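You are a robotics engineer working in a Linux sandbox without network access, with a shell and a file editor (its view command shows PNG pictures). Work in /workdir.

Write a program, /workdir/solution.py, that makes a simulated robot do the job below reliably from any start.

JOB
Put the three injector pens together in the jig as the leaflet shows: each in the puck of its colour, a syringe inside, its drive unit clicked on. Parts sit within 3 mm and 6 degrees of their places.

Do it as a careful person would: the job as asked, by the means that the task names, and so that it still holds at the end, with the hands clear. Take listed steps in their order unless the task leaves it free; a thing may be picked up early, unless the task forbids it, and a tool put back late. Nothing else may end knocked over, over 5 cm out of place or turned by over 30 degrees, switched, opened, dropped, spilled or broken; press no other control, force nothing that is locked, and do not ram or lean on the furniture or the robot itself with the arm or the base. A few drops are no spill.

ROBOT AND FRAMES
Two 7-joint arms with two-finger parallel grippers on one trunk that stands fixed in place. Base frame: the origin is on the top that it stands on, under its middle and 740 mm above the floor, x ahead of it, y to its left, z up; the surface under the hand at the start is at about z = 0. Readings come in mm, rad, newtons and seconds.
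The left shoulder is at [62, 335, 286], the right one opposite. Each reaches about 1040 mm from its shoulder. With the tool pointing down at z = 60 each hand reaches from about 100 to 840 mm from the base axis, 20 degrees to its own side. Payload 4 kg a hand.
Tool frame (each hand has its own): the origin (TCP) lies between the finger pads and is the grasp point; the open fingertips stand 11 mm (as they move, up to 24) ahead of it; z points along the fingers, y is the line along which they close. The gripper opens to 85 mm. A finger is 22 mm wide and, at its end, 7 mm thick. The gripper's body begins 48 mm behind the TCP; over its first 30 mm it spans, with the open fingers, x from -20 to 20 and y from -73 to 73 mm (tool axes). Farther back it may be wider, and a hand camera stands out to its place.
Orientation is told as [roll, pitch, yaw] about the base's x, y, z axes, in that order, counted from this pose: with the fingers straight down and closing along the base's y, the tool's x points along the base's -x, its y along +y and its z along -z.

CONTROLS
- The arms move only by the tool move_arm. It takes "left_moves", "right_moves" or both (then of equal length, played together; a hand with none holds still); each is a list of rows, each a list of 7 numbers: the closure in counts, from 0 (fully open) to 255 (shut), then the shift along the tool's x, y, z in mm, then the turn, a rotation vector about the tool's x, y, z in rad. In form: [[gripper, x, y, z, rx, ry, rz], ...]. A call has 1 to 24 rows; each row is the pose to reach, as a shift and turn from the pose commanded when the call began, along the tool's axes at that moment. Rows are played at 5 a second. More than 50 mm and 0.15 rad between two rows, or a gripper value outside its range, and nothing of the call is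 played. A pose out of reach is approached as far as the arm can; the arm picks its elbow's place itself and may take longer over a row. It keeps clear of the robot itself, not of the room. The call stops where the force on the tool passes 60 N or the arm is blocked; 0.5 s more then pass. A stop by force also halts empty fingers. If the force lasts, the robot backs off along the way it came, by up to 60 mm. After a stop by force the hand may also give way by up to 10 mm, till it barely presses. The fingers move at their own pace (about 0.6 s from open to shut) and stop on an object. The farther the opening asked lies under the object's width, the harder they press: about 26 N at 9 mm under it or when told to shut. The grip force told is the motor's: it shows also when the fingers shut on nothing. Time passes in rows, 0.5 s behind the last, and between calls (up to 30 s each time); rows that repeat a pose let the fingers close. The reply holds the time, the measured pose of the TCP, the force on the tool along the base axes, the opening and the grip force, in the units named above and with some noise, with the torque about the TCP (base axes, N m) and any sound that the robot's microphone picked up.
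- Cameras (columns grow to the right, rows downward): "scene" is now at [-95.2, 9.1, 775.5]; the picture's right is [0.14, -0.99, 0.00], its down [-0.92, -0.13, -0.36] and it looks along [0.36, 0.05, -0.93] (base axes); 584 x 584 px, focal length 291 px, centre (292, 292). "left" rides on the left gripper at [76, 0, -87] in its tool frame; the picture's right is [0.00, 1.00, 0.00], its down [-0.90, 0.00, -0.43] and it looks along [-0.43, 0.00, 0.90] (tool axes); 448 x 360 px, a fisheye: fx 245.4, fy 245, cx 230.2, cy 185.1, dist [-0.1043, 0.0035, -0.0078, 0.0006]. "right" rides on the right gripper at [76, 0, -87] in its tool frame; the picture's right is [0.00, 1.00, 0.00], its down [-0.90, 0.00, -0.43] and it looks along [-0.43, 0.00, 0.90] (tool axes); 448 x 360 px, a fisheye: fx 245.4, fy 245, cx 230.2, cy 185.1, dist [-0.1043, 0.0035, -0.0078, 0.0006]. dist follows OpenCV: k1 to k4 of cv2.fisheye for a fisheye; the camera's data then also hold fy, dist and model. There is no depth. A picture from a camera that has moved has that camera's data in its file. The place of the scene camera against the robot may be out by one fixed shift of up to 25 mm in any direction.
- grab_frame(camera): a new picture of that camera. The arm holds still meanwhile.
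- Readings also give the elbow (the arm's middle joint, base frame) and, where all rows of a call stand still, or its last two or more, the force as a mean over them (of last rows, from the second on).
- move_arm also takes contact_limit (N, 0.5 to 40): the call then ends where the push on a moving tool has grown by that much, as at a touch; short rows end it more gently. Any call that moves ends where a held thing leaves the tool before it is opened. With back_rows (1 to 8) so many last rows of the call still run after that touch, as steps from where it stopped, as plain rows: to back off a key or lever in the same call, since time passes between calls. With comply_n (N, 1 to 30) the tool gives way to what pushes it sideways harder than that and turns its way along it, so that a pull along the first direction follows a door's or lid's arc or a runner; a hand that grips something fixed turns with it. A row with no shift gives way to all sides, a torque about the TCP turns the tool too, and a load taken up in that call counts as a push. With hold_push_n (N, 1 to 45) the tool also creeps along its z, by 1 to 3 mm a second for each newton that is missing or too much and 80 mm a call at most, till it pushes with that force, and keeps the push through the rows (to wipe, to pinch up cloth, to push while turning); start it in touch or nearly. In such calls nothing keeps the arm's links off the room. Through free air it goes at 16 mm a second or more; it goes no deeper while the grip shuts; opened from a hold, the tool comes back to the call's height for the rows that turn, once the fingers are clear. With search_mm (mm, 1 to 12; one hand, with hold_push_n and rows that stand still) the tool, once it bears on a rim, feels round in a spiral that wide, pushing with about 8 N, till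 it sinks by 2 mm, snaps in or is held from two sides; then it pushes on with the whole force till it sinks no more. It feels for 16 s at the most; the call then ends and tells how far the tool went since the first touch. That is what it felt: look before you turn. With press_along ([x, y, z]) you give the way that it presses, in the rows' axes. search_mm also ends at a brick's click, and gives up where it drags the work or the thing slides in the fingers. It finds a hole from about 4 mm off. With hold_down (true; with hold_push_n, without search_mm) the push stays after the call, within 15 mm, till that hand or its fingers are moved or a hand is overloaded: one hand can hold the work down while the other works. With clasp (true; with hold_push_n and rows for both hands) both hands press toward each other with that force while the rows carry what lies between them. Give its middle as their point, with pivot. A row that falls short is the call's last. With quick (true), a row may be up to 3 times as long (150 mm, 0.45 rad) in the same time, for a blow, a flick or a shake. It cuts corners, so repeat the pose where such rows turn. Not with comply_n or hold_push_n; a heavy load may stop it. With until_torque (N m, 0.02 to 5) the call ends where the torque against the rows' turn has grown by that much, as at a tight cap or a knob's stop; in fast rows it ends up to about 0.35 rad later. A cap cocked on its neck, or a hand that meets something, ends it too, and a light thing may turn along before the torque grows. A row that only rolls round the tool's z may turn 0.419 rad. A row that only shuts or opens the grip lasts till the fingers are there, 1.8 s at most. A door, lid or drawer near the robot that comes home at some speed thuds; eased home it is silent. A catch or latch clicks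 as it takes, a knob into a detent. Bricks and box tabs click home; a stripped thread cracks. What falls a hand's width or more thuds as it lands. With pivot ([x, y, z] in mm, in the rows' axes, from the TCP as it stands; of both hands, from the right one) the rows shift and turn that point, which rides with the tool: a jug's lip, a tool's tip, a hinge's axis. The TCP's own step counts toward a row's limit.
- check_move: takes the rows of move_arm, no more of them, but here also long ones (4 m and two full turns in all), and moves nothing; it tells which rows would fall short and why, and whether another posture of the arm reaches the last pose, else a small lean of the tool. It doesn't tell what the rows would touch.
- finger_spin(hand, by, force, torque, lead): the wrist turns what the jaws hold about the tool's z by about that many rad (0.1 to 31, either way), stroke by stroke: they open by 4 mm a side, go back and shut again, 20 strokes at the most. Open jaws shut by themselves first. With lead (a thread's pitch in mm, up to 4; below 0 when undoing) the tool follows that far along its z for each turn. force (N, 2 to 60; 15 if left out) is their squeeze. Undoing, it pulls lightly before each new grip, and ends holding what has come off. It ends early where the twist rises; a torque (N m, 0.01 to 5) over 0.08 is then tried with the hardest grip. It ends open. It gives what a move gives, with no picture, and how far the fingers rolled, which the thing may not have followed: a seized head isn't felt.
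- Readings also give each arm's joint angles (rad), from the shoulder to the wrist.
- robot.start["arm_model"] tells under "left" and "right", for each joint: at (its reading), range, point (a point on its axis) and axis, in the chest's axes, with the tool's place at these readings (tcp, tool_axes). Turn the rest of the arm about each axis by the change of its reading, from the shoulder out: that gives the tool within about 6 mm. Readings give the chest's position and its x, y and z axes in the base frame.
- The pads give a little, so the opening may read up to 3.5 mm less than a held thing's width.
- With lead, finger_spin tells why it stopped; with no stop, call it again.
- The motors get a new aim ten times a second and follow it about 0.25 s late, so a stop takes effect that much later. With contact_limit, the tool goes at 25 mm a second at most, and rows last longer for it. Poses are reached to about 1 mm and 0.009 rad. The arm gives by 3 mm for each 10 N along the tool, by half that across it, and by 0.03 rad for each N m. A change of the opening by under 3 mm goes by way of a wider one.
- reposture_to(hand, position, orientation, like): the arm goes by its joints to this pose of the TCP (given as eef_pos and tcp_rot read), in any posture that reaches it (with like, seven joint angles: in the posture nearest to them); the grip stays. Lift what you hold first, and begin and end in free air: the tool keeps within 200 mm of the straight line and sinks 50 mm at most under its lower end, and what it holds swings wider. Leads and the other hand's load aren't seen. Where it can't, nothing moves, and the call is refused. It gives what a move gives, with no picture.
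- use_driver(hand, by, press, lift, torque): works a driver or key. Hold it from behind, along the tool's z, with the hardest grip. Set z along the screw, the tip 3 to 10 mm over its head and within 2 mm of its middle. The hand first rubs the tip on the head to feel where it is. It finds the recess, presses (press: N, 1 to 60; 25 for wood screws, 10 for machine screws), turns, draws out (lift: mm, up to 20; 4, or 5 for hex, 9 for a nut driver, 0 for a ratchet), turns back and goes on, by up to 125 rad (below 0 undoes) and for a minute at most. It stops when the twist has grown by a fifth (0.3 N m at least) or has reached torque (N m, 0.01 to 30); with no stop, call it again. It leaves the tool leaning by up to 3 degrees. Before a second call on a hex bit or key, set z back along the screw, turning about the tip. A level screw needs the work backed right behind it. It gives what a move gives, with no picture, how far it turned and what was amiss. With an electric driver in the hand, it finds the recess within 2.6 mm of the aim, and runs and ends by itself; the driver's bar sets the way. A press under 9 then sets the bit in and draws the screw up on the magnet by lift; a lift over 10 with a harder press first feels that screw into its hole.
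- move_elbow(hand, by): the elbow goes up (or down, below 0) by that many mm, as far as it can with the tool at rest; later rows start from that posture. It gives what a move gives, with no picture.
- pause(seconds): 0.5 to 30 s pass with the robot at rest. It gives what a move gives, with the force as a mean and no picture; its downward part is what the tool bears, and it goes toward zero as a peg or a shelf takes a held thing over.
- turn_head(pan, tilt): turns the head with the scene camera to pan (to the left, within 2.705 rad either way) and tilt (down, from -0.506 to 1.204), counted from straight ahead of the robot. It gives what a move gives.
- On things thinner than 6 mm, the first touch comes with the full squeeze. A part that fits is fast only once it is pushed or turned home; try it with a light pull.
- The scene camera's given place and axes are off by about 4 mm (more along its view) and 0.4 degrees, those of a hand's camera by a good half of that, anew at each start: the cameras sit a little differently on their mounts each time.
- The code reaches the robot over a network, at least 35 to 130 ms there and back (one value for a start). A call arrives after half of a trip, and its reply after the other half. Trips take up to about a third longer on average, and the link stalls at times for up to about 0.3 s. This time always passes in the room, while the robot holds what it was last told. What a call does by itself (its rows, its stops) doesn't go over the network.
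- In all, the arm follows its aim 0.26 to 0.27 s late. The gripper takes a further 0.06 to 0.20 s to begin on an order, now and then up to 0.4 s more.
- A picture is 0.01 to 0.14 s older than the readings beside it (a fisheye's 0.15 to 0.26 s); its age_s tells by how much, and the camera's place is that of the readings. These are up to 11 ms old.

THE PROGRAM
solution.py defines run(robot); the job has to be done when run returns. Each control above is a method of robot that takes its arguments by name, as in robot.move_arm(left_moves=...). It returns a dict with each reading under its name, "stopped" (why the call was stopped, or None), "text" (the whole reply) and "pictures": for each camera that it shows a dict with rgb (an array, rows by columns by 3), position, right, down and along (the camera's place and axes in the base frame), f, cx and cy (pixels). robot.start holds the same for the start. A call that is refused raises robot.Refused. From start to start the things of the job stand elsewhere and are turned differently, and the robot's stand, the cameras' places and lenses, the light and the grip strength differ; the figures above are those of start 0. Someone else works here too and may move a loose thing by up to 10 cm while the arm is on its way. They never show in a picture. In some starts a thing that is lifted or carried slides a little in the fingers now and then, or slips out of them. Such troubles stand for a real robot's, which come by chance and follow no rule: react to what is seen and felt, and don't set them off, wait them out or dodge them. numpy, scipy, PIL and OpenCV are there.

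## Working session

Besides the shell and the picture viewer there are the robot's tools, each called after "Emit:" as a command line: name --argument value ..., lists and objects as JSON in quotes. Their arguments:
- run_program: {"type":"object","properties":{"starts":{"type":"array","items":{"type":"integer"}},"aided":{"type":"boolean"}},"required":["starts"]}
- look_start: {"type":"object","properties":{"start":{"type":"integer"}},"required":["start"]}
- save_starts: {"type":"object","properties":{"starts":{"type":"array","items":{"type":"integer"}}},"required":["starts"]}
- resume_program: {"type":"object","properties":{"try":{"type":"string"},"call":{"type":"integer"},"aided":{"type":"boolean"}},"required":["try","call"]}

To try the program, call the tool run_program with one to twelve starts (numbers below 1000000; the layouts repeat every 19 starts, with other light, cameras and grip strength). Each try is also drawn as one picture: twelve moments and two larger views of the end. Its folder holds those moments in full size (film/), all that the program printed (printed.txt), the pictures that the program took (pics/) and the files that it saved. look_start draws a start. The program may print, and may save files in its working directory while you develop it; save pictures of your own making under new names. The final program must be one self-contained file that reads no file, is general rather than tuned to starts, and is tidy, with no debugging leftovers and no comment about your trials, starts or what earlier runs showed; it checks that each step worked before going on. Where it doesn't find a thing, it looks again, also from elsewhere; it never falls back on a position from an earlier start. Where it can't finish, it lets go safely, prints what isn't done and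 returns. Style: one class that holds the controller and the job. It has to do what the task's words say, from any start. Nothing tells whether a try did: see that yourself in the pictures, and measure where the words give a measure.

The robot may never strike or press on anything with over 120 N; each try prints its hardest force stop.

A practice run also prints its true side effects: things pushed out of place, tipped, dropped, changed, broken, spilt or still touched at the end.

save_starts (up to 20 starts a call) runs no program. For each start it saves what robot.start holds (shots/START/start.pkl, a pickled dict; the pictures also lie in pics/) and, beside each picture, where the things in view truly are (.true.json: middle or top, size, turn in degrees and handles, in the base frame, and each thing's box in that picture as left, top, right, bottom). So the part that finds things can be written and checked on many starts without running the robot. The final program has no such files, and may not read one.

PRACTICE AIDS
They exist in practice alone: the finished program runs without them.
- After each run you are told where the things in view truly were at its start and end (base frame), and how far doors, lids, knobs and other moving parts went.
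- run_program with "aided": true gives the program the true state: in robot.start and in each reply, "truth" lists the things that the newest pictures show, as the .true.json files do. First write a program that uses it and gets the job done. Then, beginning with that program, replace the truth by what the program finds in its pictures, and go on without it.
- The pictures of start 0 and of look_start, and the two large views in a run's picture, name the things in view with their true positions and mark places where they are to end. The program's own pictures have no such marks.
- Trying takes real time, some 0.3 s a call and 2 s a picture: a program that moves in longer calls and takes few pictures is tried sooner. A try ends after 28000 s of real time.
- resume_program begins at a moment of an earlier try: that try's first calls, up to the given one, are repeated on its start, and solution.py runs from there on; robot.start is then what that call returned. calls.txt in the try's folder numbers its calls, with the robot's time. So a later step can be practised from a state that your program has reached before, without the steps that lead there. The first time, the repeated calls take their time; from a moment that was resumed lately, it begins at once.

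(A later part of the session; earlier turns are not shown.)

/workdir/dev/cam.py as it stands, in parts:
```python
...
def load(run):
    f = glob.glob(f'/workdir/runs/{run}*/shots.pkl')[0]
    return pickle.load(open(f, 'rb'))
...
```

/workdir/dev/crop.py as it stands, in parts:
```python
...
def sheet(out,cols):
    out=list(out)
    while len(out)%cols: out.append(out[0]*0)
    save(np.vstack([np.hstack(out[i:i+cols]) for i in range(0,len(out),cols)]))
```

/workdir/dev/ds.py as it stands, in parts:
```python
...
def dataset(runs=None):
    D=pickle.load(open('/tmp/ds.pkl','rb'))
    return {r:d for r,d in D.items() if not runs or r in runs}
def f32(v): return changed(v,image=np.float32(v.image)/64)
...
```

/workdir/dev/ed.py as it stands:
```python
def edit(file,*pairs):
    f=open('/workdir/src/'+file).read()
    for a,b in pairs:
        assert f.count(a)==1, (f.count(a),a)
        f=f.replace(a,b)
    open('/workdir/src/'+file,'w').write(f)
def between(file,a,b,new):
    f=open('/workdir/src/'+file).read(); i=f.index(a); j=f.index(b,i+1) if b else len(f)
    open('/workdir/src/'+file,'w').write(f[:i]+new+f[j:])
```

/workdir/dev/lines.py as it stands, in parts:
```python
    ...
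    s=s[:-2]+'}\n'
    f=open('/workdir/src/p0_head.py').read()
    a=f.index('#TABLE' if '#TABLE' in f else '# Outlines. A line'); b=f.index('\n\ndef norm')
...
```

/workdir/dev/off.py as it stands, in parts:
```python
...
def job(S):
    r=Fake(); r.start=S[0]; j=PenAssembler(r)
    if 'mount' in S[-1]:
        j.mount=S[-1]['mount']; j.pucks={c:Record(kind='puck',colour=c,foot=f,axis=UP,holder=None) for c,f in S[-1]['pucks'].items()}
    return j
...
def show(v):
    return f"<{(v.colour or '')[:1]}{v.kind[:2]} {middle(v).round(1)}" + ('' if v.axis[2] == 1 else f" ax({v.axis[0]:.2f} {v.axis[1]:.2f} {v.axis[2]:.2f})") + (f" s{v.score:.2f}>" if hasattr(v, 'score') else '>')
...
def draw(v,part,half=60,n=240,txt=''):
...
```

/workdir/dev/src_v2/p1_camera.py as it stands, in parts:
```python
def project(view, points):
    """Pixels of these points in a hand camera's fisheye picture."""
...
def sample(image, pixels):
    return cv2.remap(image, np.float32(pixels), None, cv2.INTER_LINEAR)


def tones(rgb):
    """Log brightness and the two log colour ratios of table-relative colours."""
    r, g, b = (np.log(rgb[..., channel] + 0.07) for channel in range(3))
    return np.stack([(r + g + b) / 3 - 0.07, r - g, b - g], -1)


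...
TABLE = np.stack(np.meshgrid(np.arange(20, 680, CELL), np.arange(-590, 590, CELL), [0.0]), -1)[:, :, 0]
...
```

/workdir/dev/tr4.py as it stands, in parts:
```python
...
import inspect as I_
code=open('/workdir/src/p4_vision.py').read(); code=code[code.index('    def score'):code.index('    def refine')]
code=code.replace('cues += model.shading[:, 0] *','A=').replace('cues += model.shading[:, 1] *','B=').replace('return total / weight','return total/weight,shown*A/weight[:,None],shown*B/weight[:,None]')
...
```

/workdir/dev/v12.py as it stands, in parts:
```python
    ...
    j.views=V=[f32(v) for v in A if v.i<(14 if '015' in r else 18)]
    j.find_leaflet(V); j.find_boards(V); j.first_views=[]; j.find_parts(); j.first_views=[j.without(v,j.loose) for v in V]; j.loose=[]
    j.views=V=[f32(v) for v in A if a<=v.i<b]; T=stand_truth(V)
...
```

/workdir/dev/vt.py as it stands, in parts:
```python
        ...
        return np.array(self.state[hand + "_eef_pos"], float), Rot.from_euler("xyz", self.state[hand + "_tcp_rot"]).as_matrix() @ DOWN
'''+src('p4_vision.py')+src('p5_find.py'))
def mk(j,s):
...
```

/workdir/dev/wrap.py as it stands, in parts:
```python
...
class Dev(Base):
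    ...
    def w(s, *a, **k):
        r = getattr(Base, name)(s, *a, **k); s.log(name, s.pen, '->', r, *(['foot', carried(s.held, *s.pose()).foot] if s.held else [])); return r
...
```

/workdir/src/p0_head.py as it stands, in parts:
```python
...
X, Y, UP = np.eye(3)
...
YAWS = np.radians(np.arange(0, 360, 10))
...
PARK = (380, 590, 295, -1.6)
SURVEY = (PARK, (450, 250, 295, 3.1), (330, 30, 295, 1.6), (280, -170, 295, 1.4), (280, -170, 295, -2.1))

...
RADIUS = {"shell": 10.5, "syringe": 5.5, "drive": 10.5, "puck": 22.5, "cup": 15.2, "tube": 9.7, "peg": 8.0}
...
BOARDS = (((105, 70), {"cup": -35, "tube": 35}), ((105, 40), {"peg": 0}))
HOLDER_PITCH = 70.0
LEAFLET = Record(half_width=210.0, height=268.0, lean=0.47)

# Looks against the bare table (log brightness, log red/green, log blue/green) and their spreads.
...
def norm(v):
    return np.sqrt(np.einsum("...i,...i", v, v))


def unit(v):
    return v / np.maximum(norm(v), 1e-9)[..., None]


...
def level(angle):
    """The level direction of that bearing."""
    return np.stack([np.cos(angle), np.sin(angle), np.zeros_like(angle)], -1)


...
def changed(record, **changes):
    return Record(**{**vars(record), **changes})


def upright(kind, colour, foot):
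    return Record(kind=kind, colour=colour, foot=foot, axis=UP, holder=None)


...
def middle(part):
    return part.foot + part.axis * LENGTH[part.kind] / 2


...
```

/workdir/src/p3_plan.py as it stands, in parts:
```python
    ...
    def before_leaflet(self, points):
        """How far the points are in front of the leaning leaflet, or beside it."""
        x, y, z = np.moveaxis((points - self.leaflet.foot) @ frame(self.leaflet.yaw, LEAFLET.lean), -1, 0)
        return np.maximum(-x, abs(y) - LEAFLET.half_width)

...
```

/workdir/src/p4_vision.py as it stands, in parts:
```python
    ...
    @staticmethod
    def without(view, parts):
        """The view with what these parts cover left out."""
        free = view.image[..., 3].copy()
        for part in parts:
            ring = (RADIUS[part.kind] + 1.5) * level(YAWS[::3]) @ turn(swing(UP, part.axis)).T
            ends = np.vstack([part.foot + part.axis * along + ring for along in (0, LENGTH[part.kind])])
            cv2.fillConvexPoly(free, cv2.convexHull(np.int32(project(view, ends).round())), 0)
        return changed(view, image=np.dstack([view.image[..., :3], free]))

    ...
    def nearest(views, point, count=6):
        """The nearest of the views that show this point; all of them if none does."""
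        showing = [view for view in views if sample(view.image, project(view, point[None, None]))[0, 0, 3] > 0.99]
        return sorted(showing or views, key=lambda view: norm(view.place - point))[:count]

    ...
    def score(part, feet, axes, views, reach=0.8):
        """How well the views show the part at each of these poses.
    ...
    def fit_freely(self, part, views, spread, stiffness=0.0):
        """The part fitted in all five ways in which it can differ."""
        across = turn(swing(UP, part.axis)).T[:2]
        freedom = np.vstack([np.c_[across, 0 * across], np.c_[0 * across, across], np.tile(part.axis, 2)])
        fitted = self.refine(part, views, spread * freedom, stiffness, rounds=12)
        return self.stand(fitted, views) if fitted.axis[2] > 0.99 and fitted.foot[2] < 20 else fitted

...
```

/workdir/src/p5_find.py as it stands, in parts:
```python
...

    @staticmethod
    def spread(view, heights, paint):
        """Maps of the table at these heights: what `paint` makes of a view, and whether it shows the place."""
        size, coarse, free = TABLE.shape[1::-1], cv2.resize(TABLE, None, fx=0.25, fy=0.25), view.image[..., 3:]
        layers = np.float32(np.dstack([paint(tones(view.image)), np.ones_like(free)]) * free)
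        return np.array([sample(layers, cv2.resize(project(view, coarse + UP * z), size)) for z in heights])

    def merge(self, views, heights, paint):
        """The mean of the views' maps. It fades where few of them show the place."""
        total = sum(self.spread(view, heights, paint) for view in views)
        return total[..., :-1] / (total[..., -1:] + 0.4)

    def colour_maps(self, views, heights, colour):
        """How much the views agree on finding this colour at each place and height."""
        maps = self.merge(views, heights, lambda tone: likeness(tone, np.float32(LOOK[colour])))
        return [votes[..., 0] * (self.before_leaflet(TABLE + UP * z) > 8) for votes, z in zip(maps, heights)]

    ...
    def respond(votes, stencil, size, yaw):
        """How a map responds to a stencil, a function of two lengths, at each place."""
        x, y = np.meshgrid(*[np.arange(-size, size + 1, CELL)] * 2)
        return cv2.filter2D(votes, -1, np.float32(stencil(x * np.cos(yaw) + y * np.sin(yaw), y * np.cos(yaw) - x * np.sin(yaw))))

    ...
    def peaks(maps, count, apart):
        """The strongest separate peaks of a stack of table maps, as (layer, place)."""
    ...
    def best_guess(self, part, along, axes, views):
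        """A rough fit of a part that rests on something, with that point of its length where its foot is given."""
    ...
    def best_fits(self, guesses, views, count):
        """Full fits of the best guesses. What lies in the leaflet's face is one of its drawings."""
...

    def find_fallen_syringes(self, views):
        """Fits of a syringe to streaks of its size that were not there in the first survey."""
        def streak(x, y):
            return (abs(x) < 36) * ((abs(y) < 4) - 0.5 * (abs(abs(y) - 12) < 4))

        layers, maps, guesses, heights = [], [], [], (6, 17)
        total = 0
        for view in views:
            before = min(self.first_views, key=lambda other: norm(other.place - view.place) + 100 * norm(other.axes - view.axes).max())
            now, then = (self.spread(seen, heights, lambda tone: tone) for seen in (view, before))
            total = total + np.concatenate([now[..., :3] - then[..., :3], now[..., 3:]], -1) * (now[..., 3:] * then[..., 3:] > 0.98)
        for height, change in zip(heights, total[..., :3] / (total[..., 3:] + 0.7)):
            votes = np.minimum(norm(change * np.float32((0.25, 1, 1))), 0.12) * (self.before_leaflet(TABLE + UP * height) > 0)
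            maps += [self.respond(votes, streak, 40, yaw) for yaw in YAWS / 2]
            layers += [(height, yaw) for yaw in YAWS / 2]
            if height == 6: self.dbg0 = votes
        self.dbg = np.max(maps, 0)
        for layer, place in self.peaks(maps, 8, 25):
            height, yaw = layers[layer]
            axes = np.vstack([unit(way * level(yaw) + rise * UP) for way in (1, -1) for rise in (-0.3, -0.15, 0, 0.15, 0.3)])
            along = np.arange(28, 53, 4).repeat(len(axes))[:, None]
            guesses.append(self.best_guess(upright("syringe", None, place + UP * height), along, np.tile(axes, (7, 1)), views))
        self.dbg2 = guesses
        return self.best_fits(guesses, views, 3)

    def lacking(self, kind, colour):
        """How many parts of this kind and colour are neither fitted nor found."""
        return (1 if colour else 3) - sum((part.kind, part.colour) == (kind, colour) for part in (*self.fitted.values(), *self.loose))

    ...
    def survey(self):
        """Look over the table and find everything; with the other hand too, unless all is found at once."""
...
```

View /tmp/a.png

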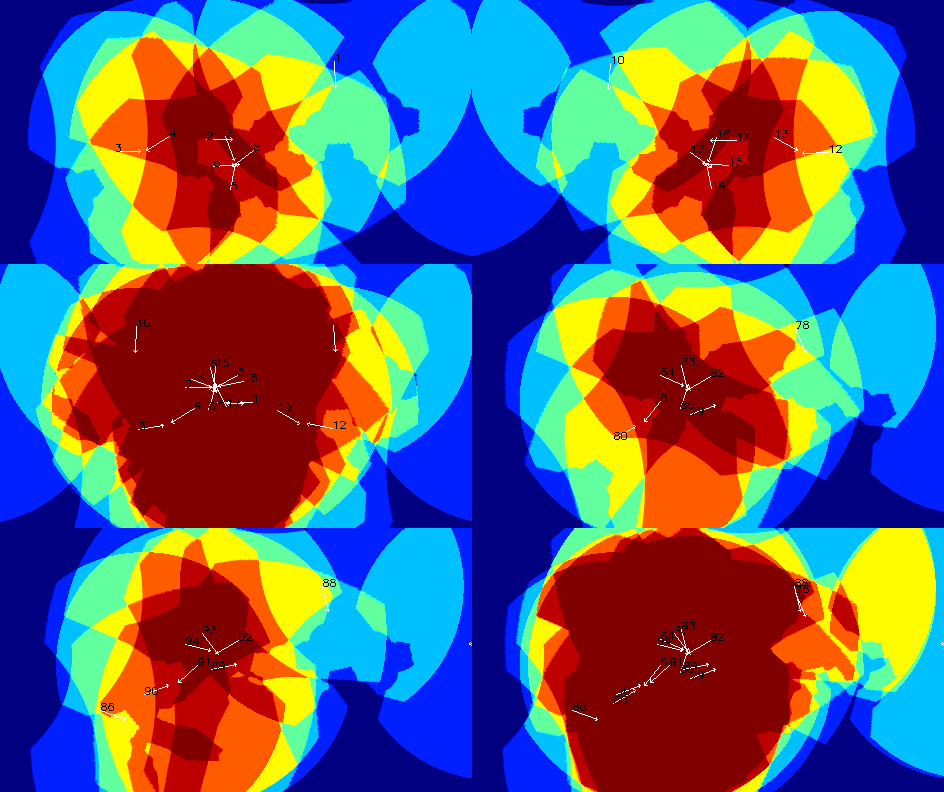

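```bash
cd /workdir/dev && cat > v13.py <<'P'
from ds import *
D=dataset(['020_start7']); j=job(load('017')); j.pucks,A=D['020_start7']; j.pucks={c:upright('puck',c,p.foot) for c,p in j.pucks.items()}
V=[f32(v) for v in A if v.i<18]
p=Record(kind='drive',colour='purple',axis=unit(np.array([.07,.97,-.21])),holder=None); p.foot=np.array([316.9,-114.3,18])-37*p.axis
sheet([draw(j.without(v,[p]),p,70,150,str(v.i)) for v in V],6)
P
python v13.py
```

```text
(no output)
```

View /tmp/a.png

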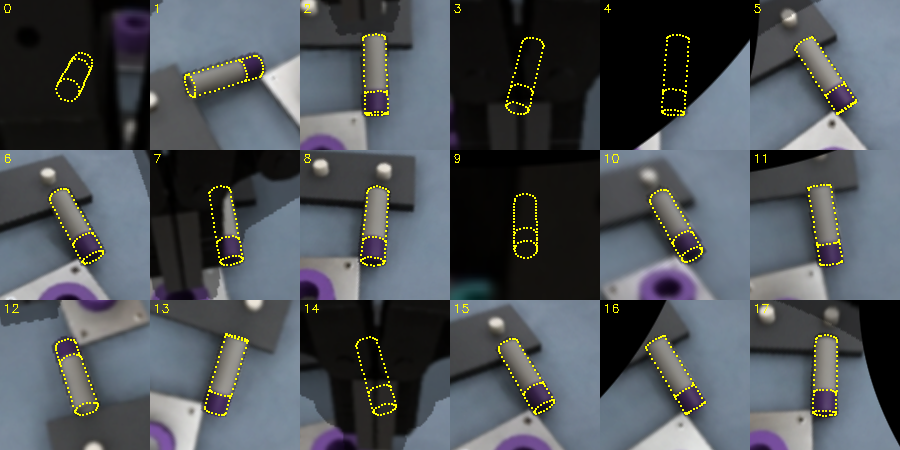

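```bash
cd /workdir && python - <<'P'
import sys; sys.path.insert(0,'dev')
from ed import *
between('p5_find.py','    @staticmethod\n    def spread','    def colour_maps','''    @staticmethod
    def merge(views, heights, paint, fade=0.4):
        """Maps of the table at these heights: what `paint` makes of the views, averaged over them.

        They fade where few of the views show the place.
        """
        total, size, coarse = 0, TABLE.shape[1::-1], cv2.resize(TABLE, None, fx=0.25, fy=0.25)
        for view in views:
            free = view.image[..., 3:]
            layers = np.float32(np.dstack([paint(tones(view.image)), np.ones_like(free)]) * free)
            total = total + np.array([sample(layers, cv2.resize(project(view, coarse + UP * z), size)) for z in heights])
        return total[..., :-1] / (total[..., -1:] + fade)

''')
between('p5_find.py','    def find_fallen_syringes','    def lacking','''    def find_fallen_syringes(self, views):
        """Fits of a syringe to streaks of its size that were not there in the first survey."""
        def streak(x, y):
            return (abs(x) < 36) * ((abs(y) < 4) - 0.5 * (abs(abs(y) - 12) < 4))

        def new(part):
            return self.score(part, part.foot[None], part.axis[None], self.nearest(self.first_views, middle(part))) < 0.6 * part.score

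        heights, yaws, maps, guesses = (6, 17), YAWS / 2, [], []
        now = self.merge(views, heights, lambda tone: np.dstack([tone, np.ones(tone.shape[:2])]))
        then = self.merge(self.first_views, heights, lambda tone: tone, 0.01) if self.first_views else 0
        for height, change in zip(heights, now[..., :3] - then * now[..., 3:]):
            votes = np.minimum(norm(change * (0.25, 1, 1)), 0.12) * (self.before_leaflet(TABLE + UP * height) > 0)
            maps += [self.respond(votes, streak, 40, yaw) for yaw in yaws]
            if height == 6: self.dbg0 = votes
        self.dbg = np.max(maps, 0)
        for layer, place in self.peaks(maps, 10, 30):
            height, way = heights[layer // len(yaws)], level(yaws[layer % len(yaws)])
            axes = np.vstack([unit(sign * way + rise * UP) for sign in (1, -1) for rise in (-0.3, -0.15, 0, 0.15, 0.3)])
            along = np.arange(28, 53, 4).repeat(len(axes))[:, None]
            guesses.append(self.best_guess(upright("syringe", None, place + UP * height), along, np.tile(axes, (7, 1)), views))
        self.dbg2 = [g for g in guesses if new(g)]
        return self.best_fits(filter(new, guesses), views, 3)

''')
edit('p4_vision.py',('def without(view, parts):','def without(view, parts, margin=1.5):'),('(RADIUS[part.kind] + 1.5) * level','(RADIUS[part.kind] + margin) * level'))
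edit('p0_head.py',('SURVEY = (PARK, (450, 250, 295, 3.1), (330, 30, 295, 1.6), (280, -170, 295, 1.4), (280, -170, 295, -2.1))','SURVEY = (PARK, (450, 250, 295, 3.1), (340, 340, 295, 1.8), (330, 30, 295, 1.6), (280, -170, 295, 1.4),\n          (280, -170, 295, -2.1))'))
P
cd dev; sed -i 's/j.without(v,j.loose)/j.without(v,j.loose,8)/' v12.py;  time python v12.py
```

```text
020_start0 63 6s [185.0, 38.0, 6.0] <sy [546.7 593.2  11.7] ax(1.00 0.01 0.02) s0.37> <sy [533.3 595.8   9.8] ax(0.99 0.13 -0.06) s0.37> <sy [184.7  38.5   6.4] ax(-1.00 0.10 0.01) s0.30>
     0.29/6 0.24/646 0.35/649 0.29/3 0.14/162 0.36/661 [241. 274. 313. 327. 408. 422.]
020_start0 72 7s [185.0, 38.0, 6.0] <sy [ 289.5 -588.9    8.9] ax(-1.00 0.07 -0.00) s0.29> <sy [185.4  39.2   6. ] ax(-0.98 0.07 0.16) s0.26> <sy [191.8  38.3   5. ] ax(0.99 -0.13 0.09) s0.26>
     0.25/8 0.25/4 0.23/352 0.28/632 [243. 297. 337. 415. 440. 465.]
020_start7 77 5s [266.0, -334.0, 6.0] <sy [168.2 293.1  14.3] ax(0.63 -0.68 0.38) s0.24> <sy [ 139.3 -561.9   21.7] ax(1.00 -0.02 0.08) s0.24> <sy [ 172.2 -560.2   14.2] ax(-1.00 -0.01 0.04) s0.29>
     0.22/635 0.18/244 0.18/259 [490.]
020_start7 86 5s [266.0, -334.0, 6.0] <sy [ 314.1 -271.4   16.3] ax(-0.20 -0.94 -0.28) s0.26> <sy [ 141.6 -557.9   10.5] ax(-0.96 -0.09 0.27) s0.31> <sy [ 240.8 -282.3    7.1] ax(0.45 0.89 -0.08) s0.25>
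     0.24/79 0.23/253 0.18/68 [446. 474. 502. 507. 547. 568.]
020_start7 77 7s [266.0, -334.0, 6.0] <sy [ 165.  -559.6   15. ] ax(0.93 0.08 -0.36) s0.23> <sy [169.  290.9  31.2] ax(0.69 -0.64 0.34) s0.24>
     0.20/636 0.21/245 [490.]
015_start7 61 8s [486.0, 0.0, 6.0] <sy [486.1   2.6   7.7] ax(-0.98 -0.17 0.00) s0.31> <sy [490.    2.5   6.9] ax(0.99 0.08 -0.14) s0.28>
     0.10/206 0.31/3 0.20/115 0.11/238 0.16/87 0.19/615 0.26/7 0.38/546 [200. 200. 235. 239. 262. 291.]
real	2m40.326s
user	2m41.398s
sys	0m3.620s
```

View /tmp/a.png

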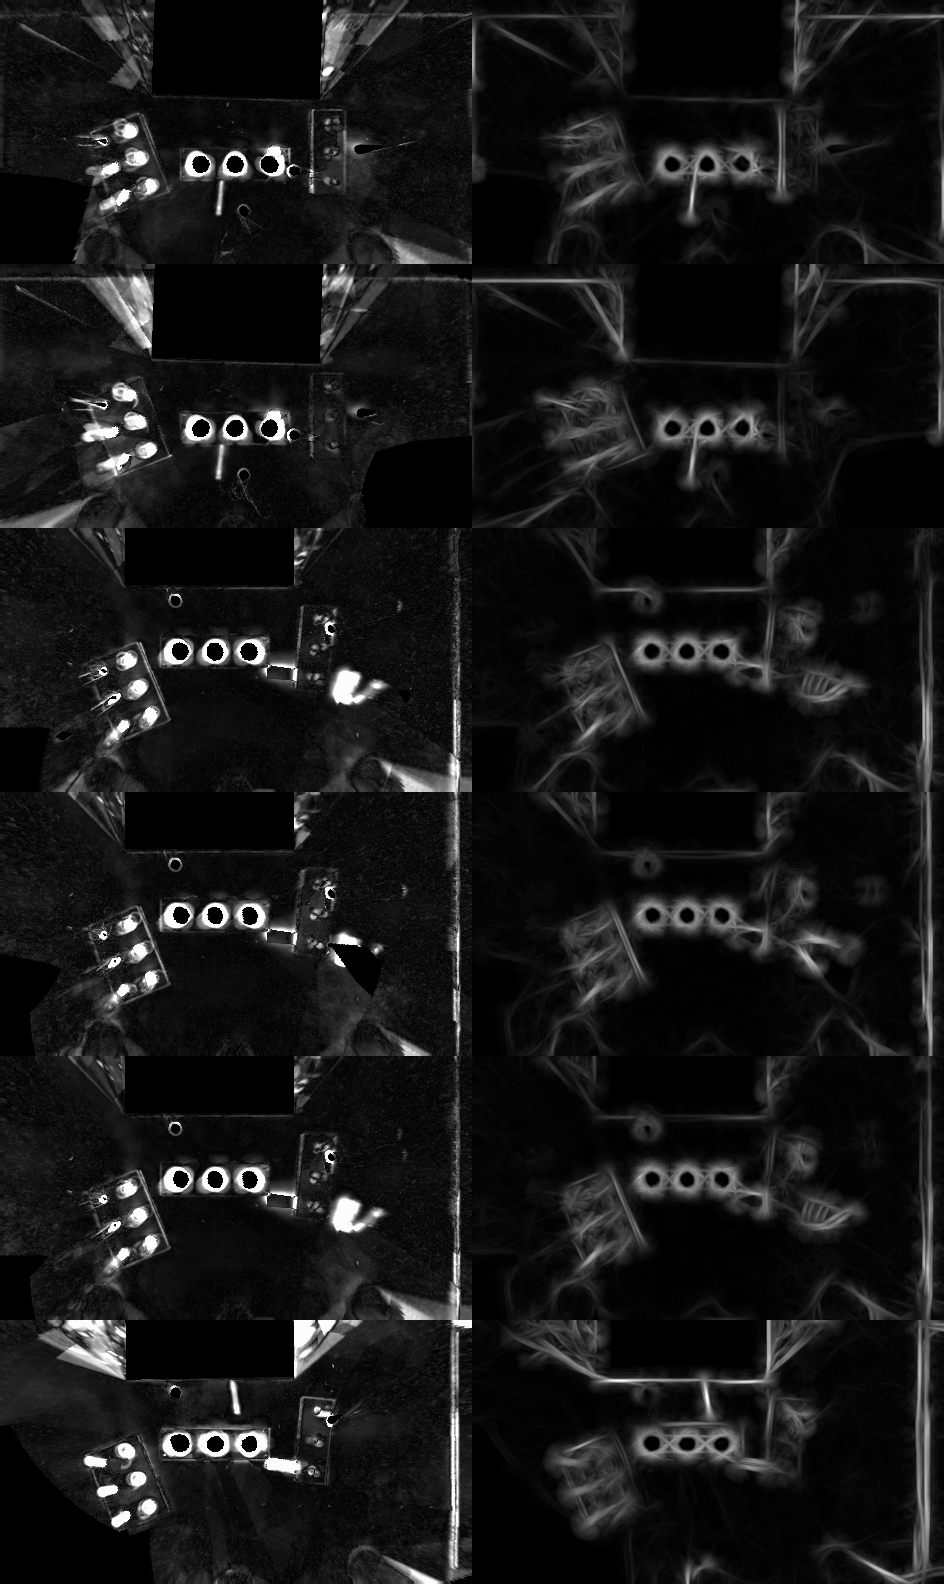

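```bash
cd /workdir && python - <<'P'
import sys; sys.path.insert(0,'dev')
from ed import *
between('p5_find.py','    @staticmethod\n    def merge','    def colour_maps','''    @staticmethod
    def spread(view, heights, paint):
        """Maps of the table at these heights: what `paint` makes of a view, and whether it shows the place."""
        size, coarse, free = TABLE.shape[1::-1], cv2.resize(TABLE, None, fx=0.25, fy=0.25), view.image[..., 3:]
        layers = np.float32(np.dstack([paint(tones(view.image)), np.ones_like(free)]) * free)
        return np.array([sample(layers, cv2.resize(project(view, coarse + UP * z), size)) for z in heights])

    def merge(self, views, heights, paint):
        """The mean of the views' maps. It fades where few of them show the place."""
        total = sum(self.spread(view, heights, paint) for view in views)
        return total[..., :-1] / (total[..., -1:] + 0.4)

    def change_maps(self, views, heights):
        """How much each place differs from the first survey, with each view held against the one most like it."""
        total = 0
        for view in views:
            before = min(self.first_views, default=changed(view, image=np.ones_like(view.image)),
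                         key=lambda other: norm(other.place - view.place) + 100 * norm(other.axes - view.axes).max())
            now, then = (self.spread(seen, heights, lambda tone: tone) for seen in (view, before))
            total = total + (now - then * np.float32((1, 1, 1, 0))) * (now * then > 0.98)[..., 3:]
        return norm(total[..., :3] * (0.25, 1, 1)) / (total[..., 3] + 0.7)

''')
between('p5_find.py','    def find_fallen_syringes','    def lacking','''    def find_fallen_syringes(self, views):
        """Fits of a syringe to streaks of its size that were not there in the first survey."""
        def streak(x, y):
            return (abs(x) < 36) * ((abs(y) < 4) - 0.5 * (abs(abs(y) - 12) < 4))

        def new(part):
            return self.score(part, part.foot[None], part.axis[None], self.nearest(self.first_views, middle(part))) < 0.6 * part.score

        heights, yaws, maps, guesses = (6, 17), YAWS / 2, [], []
        for height, change in zip(heights, self.change_maps(views, heights)):
            within = (self.before_leaflet(TABLE + UP * height) > 0) & (abs(TABLE[..., :2]) < BENCH).all(-1)
            maps += [self.respond(np.minimum(change, 0.12) * within, streak, 40, yaw) for yaw in yaws]
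        for layer, place in self.peaks(maps, 10, 30):
            height, way = heights[layer // len(yaws)], level(yaws[layer % len(yaws)])
            axes = np.vstack([unit(sign * way + rise * UP) for sign in (1, -1) for rise in (-0.3, -0.15, 0, 0.15, 0.3)])
            along = np.arange(28, 53, 4).repeat(len(axes))[:, None]
            guesses.append(self.best_guess(upright("syringe", None, place + UP * height), along, np.tile(axes, (7, 1)), views))
        return self.best_fits(filter(new, guesses), views, 3)

''')
edit('p0_head.py',('HOLDER_PITCH = 70.0\n','HOLDER_PITCH = 70.0\nBENCH = (620.0, 530.0)  # how far the plain top reaches ahead and to either side\n'))
P
cd dev; cat > v13.py <<'P'
from ds import *
D=dataset(['015_start7','020_start0']); out=[]
for r,c,ax,a,b in [('015_start7',(486.1,2.6,7),(-.98,-.17,0),61,79),('020_start0',(184.7,38.5,6.4),(-1,.1,0),62,96)]:
    j=job(load('017')); j.pucks,A=D[r]
    V=[f32(v) for v in A if a<=v.i<b]
    p=Record(kind='syringe',colour=None,axis=unit(np.array(ax)),holder=None); p.foot=np.array(c)-40*p.axis
    for v in j.nearest(V,middle(p),7):
        s=np.linspace(-15,95,440); w=np.linspace(-15,15,120); side=unit(np.cross(p.axis,v.place-middle(p)))
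        im=sample(v.image,project(v,p.foot+s[None,:,None]*p.axis+w[:,None,None]*side))
        im=np.uint8(np.clip(im[...,:3]*(140,160,180),0,255)).copy(); cv2.putText(im,'%d %.0f'%(v.i,norm(v.place-c)),(3,12),0,.4,(255,255,0))
        for x in (0,24,62,73,80): im[-10:,(x+15)*4]=(255,255,0)
        out.append(im)
sheet(out,2)
P
python v13.py
```

```text
(no output)
```

View /tmp/a.png

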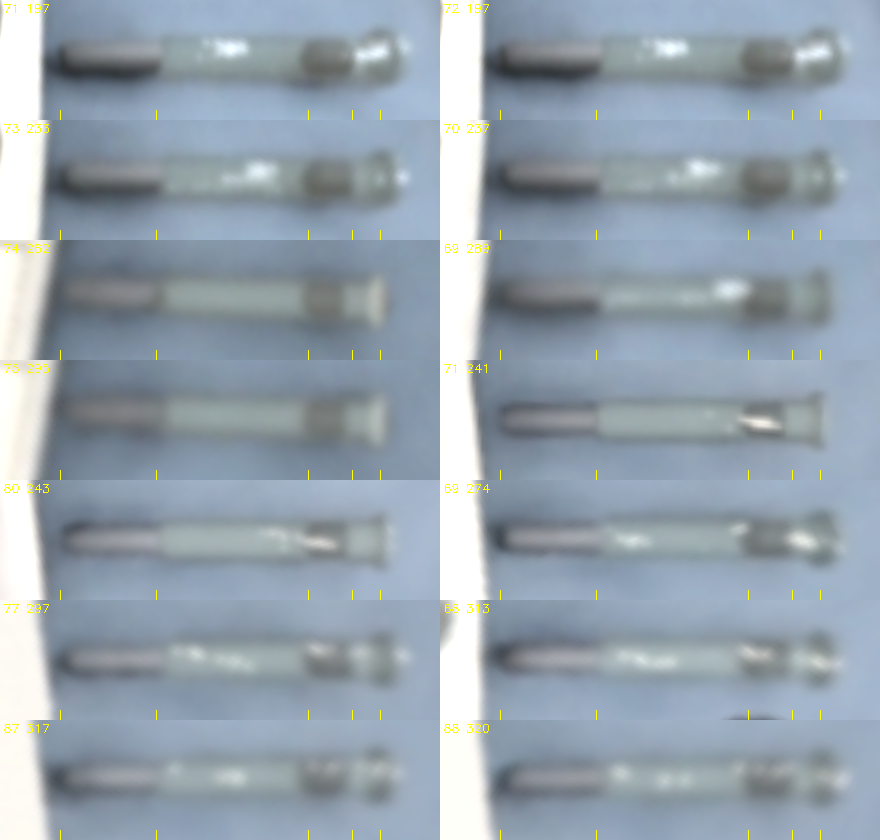

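```bash
cd /workdir/dev; cat > v13.py <<'P'
from ds import *
D=dataset(['015_start7','020_start0','020_start7']); out=[]
np.set_printoptions(precision=2)
def banding(part,views):
    along=np.arange(2,79.); rubber=(along<24)|(abs(along-66.5)<5.5)
    t=np.array([tones(sample(v.image,project(v,(part.foot+np.outer(along,part.axis))[None])))[0] for v in views])
    return np.median(np.median(t[:,rubber],1)-np.median(t[:,~rubber],1),0), np.mean(np.mean(t[:,rubber],1)-np.mean(t[:,~rubber],1),0), np.median(t[:,rubber],(0,1)),np.median(t[:,~rubber],(0,1))
for r,c,ax,a,b in [('015_start7',(486.1,2.6,7),(-.98,-.17,0),61,79),('020_start0',(184.7,38.5,6.4),(-1,.1,0),62,72),('020_start0',(184.7,38.5,6.4),(-1,.1,0),72,81),('020_start7',(266,-331,5),(.47,-.88,0),77,130)]:
    j=job(load('017')); j.pucks,A=D[r]; j.slabs=[]
    V=[f32(v) for v in A if a<=v.i<b]
    for sg in (1,-1):
        p=Record(kind='syringe',colour=None,axis=sg*unit(np.array(ax)),holder=None); p.foot=np.array(c)-40*p.axis
        p=j.fit_freely(p,V,2.5); print(r,show(p),*banding(p,j.nearest(V,middle(p))))
P
python v13.py
```

```text
015_start7 <sy [486.1   2.6   7.7] ax(-0.98 -0.17 0.00) s0.31> [-0.27  0.05  0.02] [-0.3   0.04  0.01] [-0.26  0.09 -0.09] [ 0.    0.05 -0.1 ]
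015_start7 <sy [489.9   1.8   5.7] ax(0.99 0.08 -0.14) s0.29> [-0.23  0.04 -0.02] [-0.08  0.02 -0.02] [-0.22  0.08 -0.11] [-0.01  0.05 -0.09]
020_start0 <sy [184.7  38.5   6.3] ax(-1.00 0.10 0.01) s0.30> [-0.13  0.04  0.02] [-0.17  0.04  0.02] [-0.08  0.1  -0.07] [ 0.07  0.05 -0.1 ]
020_start0 <sy [190.5  37.5   9.8] ax(0.98 -0.10 -0.14) s0.29> [-0.11  0.02 -0.01] [-0.04  0.02 -0.01] [-0.04  0.08 -0.1 ] [ 0.05  0.06 -0.09]
020_start0 <sy [185.4  39.1   6.4] ax(-0.98 0.06 0.16) s0.27> [-0.21  0.03  0.03] [-0.23  0.02  0.03] [-0.15  0.08 -0.07] [ 0.06  0.06 -0.09]
020_start0 <sy [190.1  37.6   8.5] ax(0.99 -0.10 -0.07) s0.27> [-0.13  0.02 -0.01] [-0.04  0.01 -0.01] [-0.06  0.08 -0.09] [ 0.03  0.06 -0.08]
020_start7 <sy [ 266.7 -332.5    3.6] ax(0.64 -0.77 -0.02) s0.26> [-0.27  0.04  0.03] [-0.28  0.03  0.02] [-0.31  0.08 -0.07] [-0.07  0.04 -0.1 ]
020_start7 <sy [ 268.5 -332.7    4.2] ax(-0.58 0.81 -0.09) s0.22> [-0.15  0.03 -0.02] [-0.09  0.02 -0.01] [-0.19  0.06 -0.11] [-0.14  0.04 -0.09]
```

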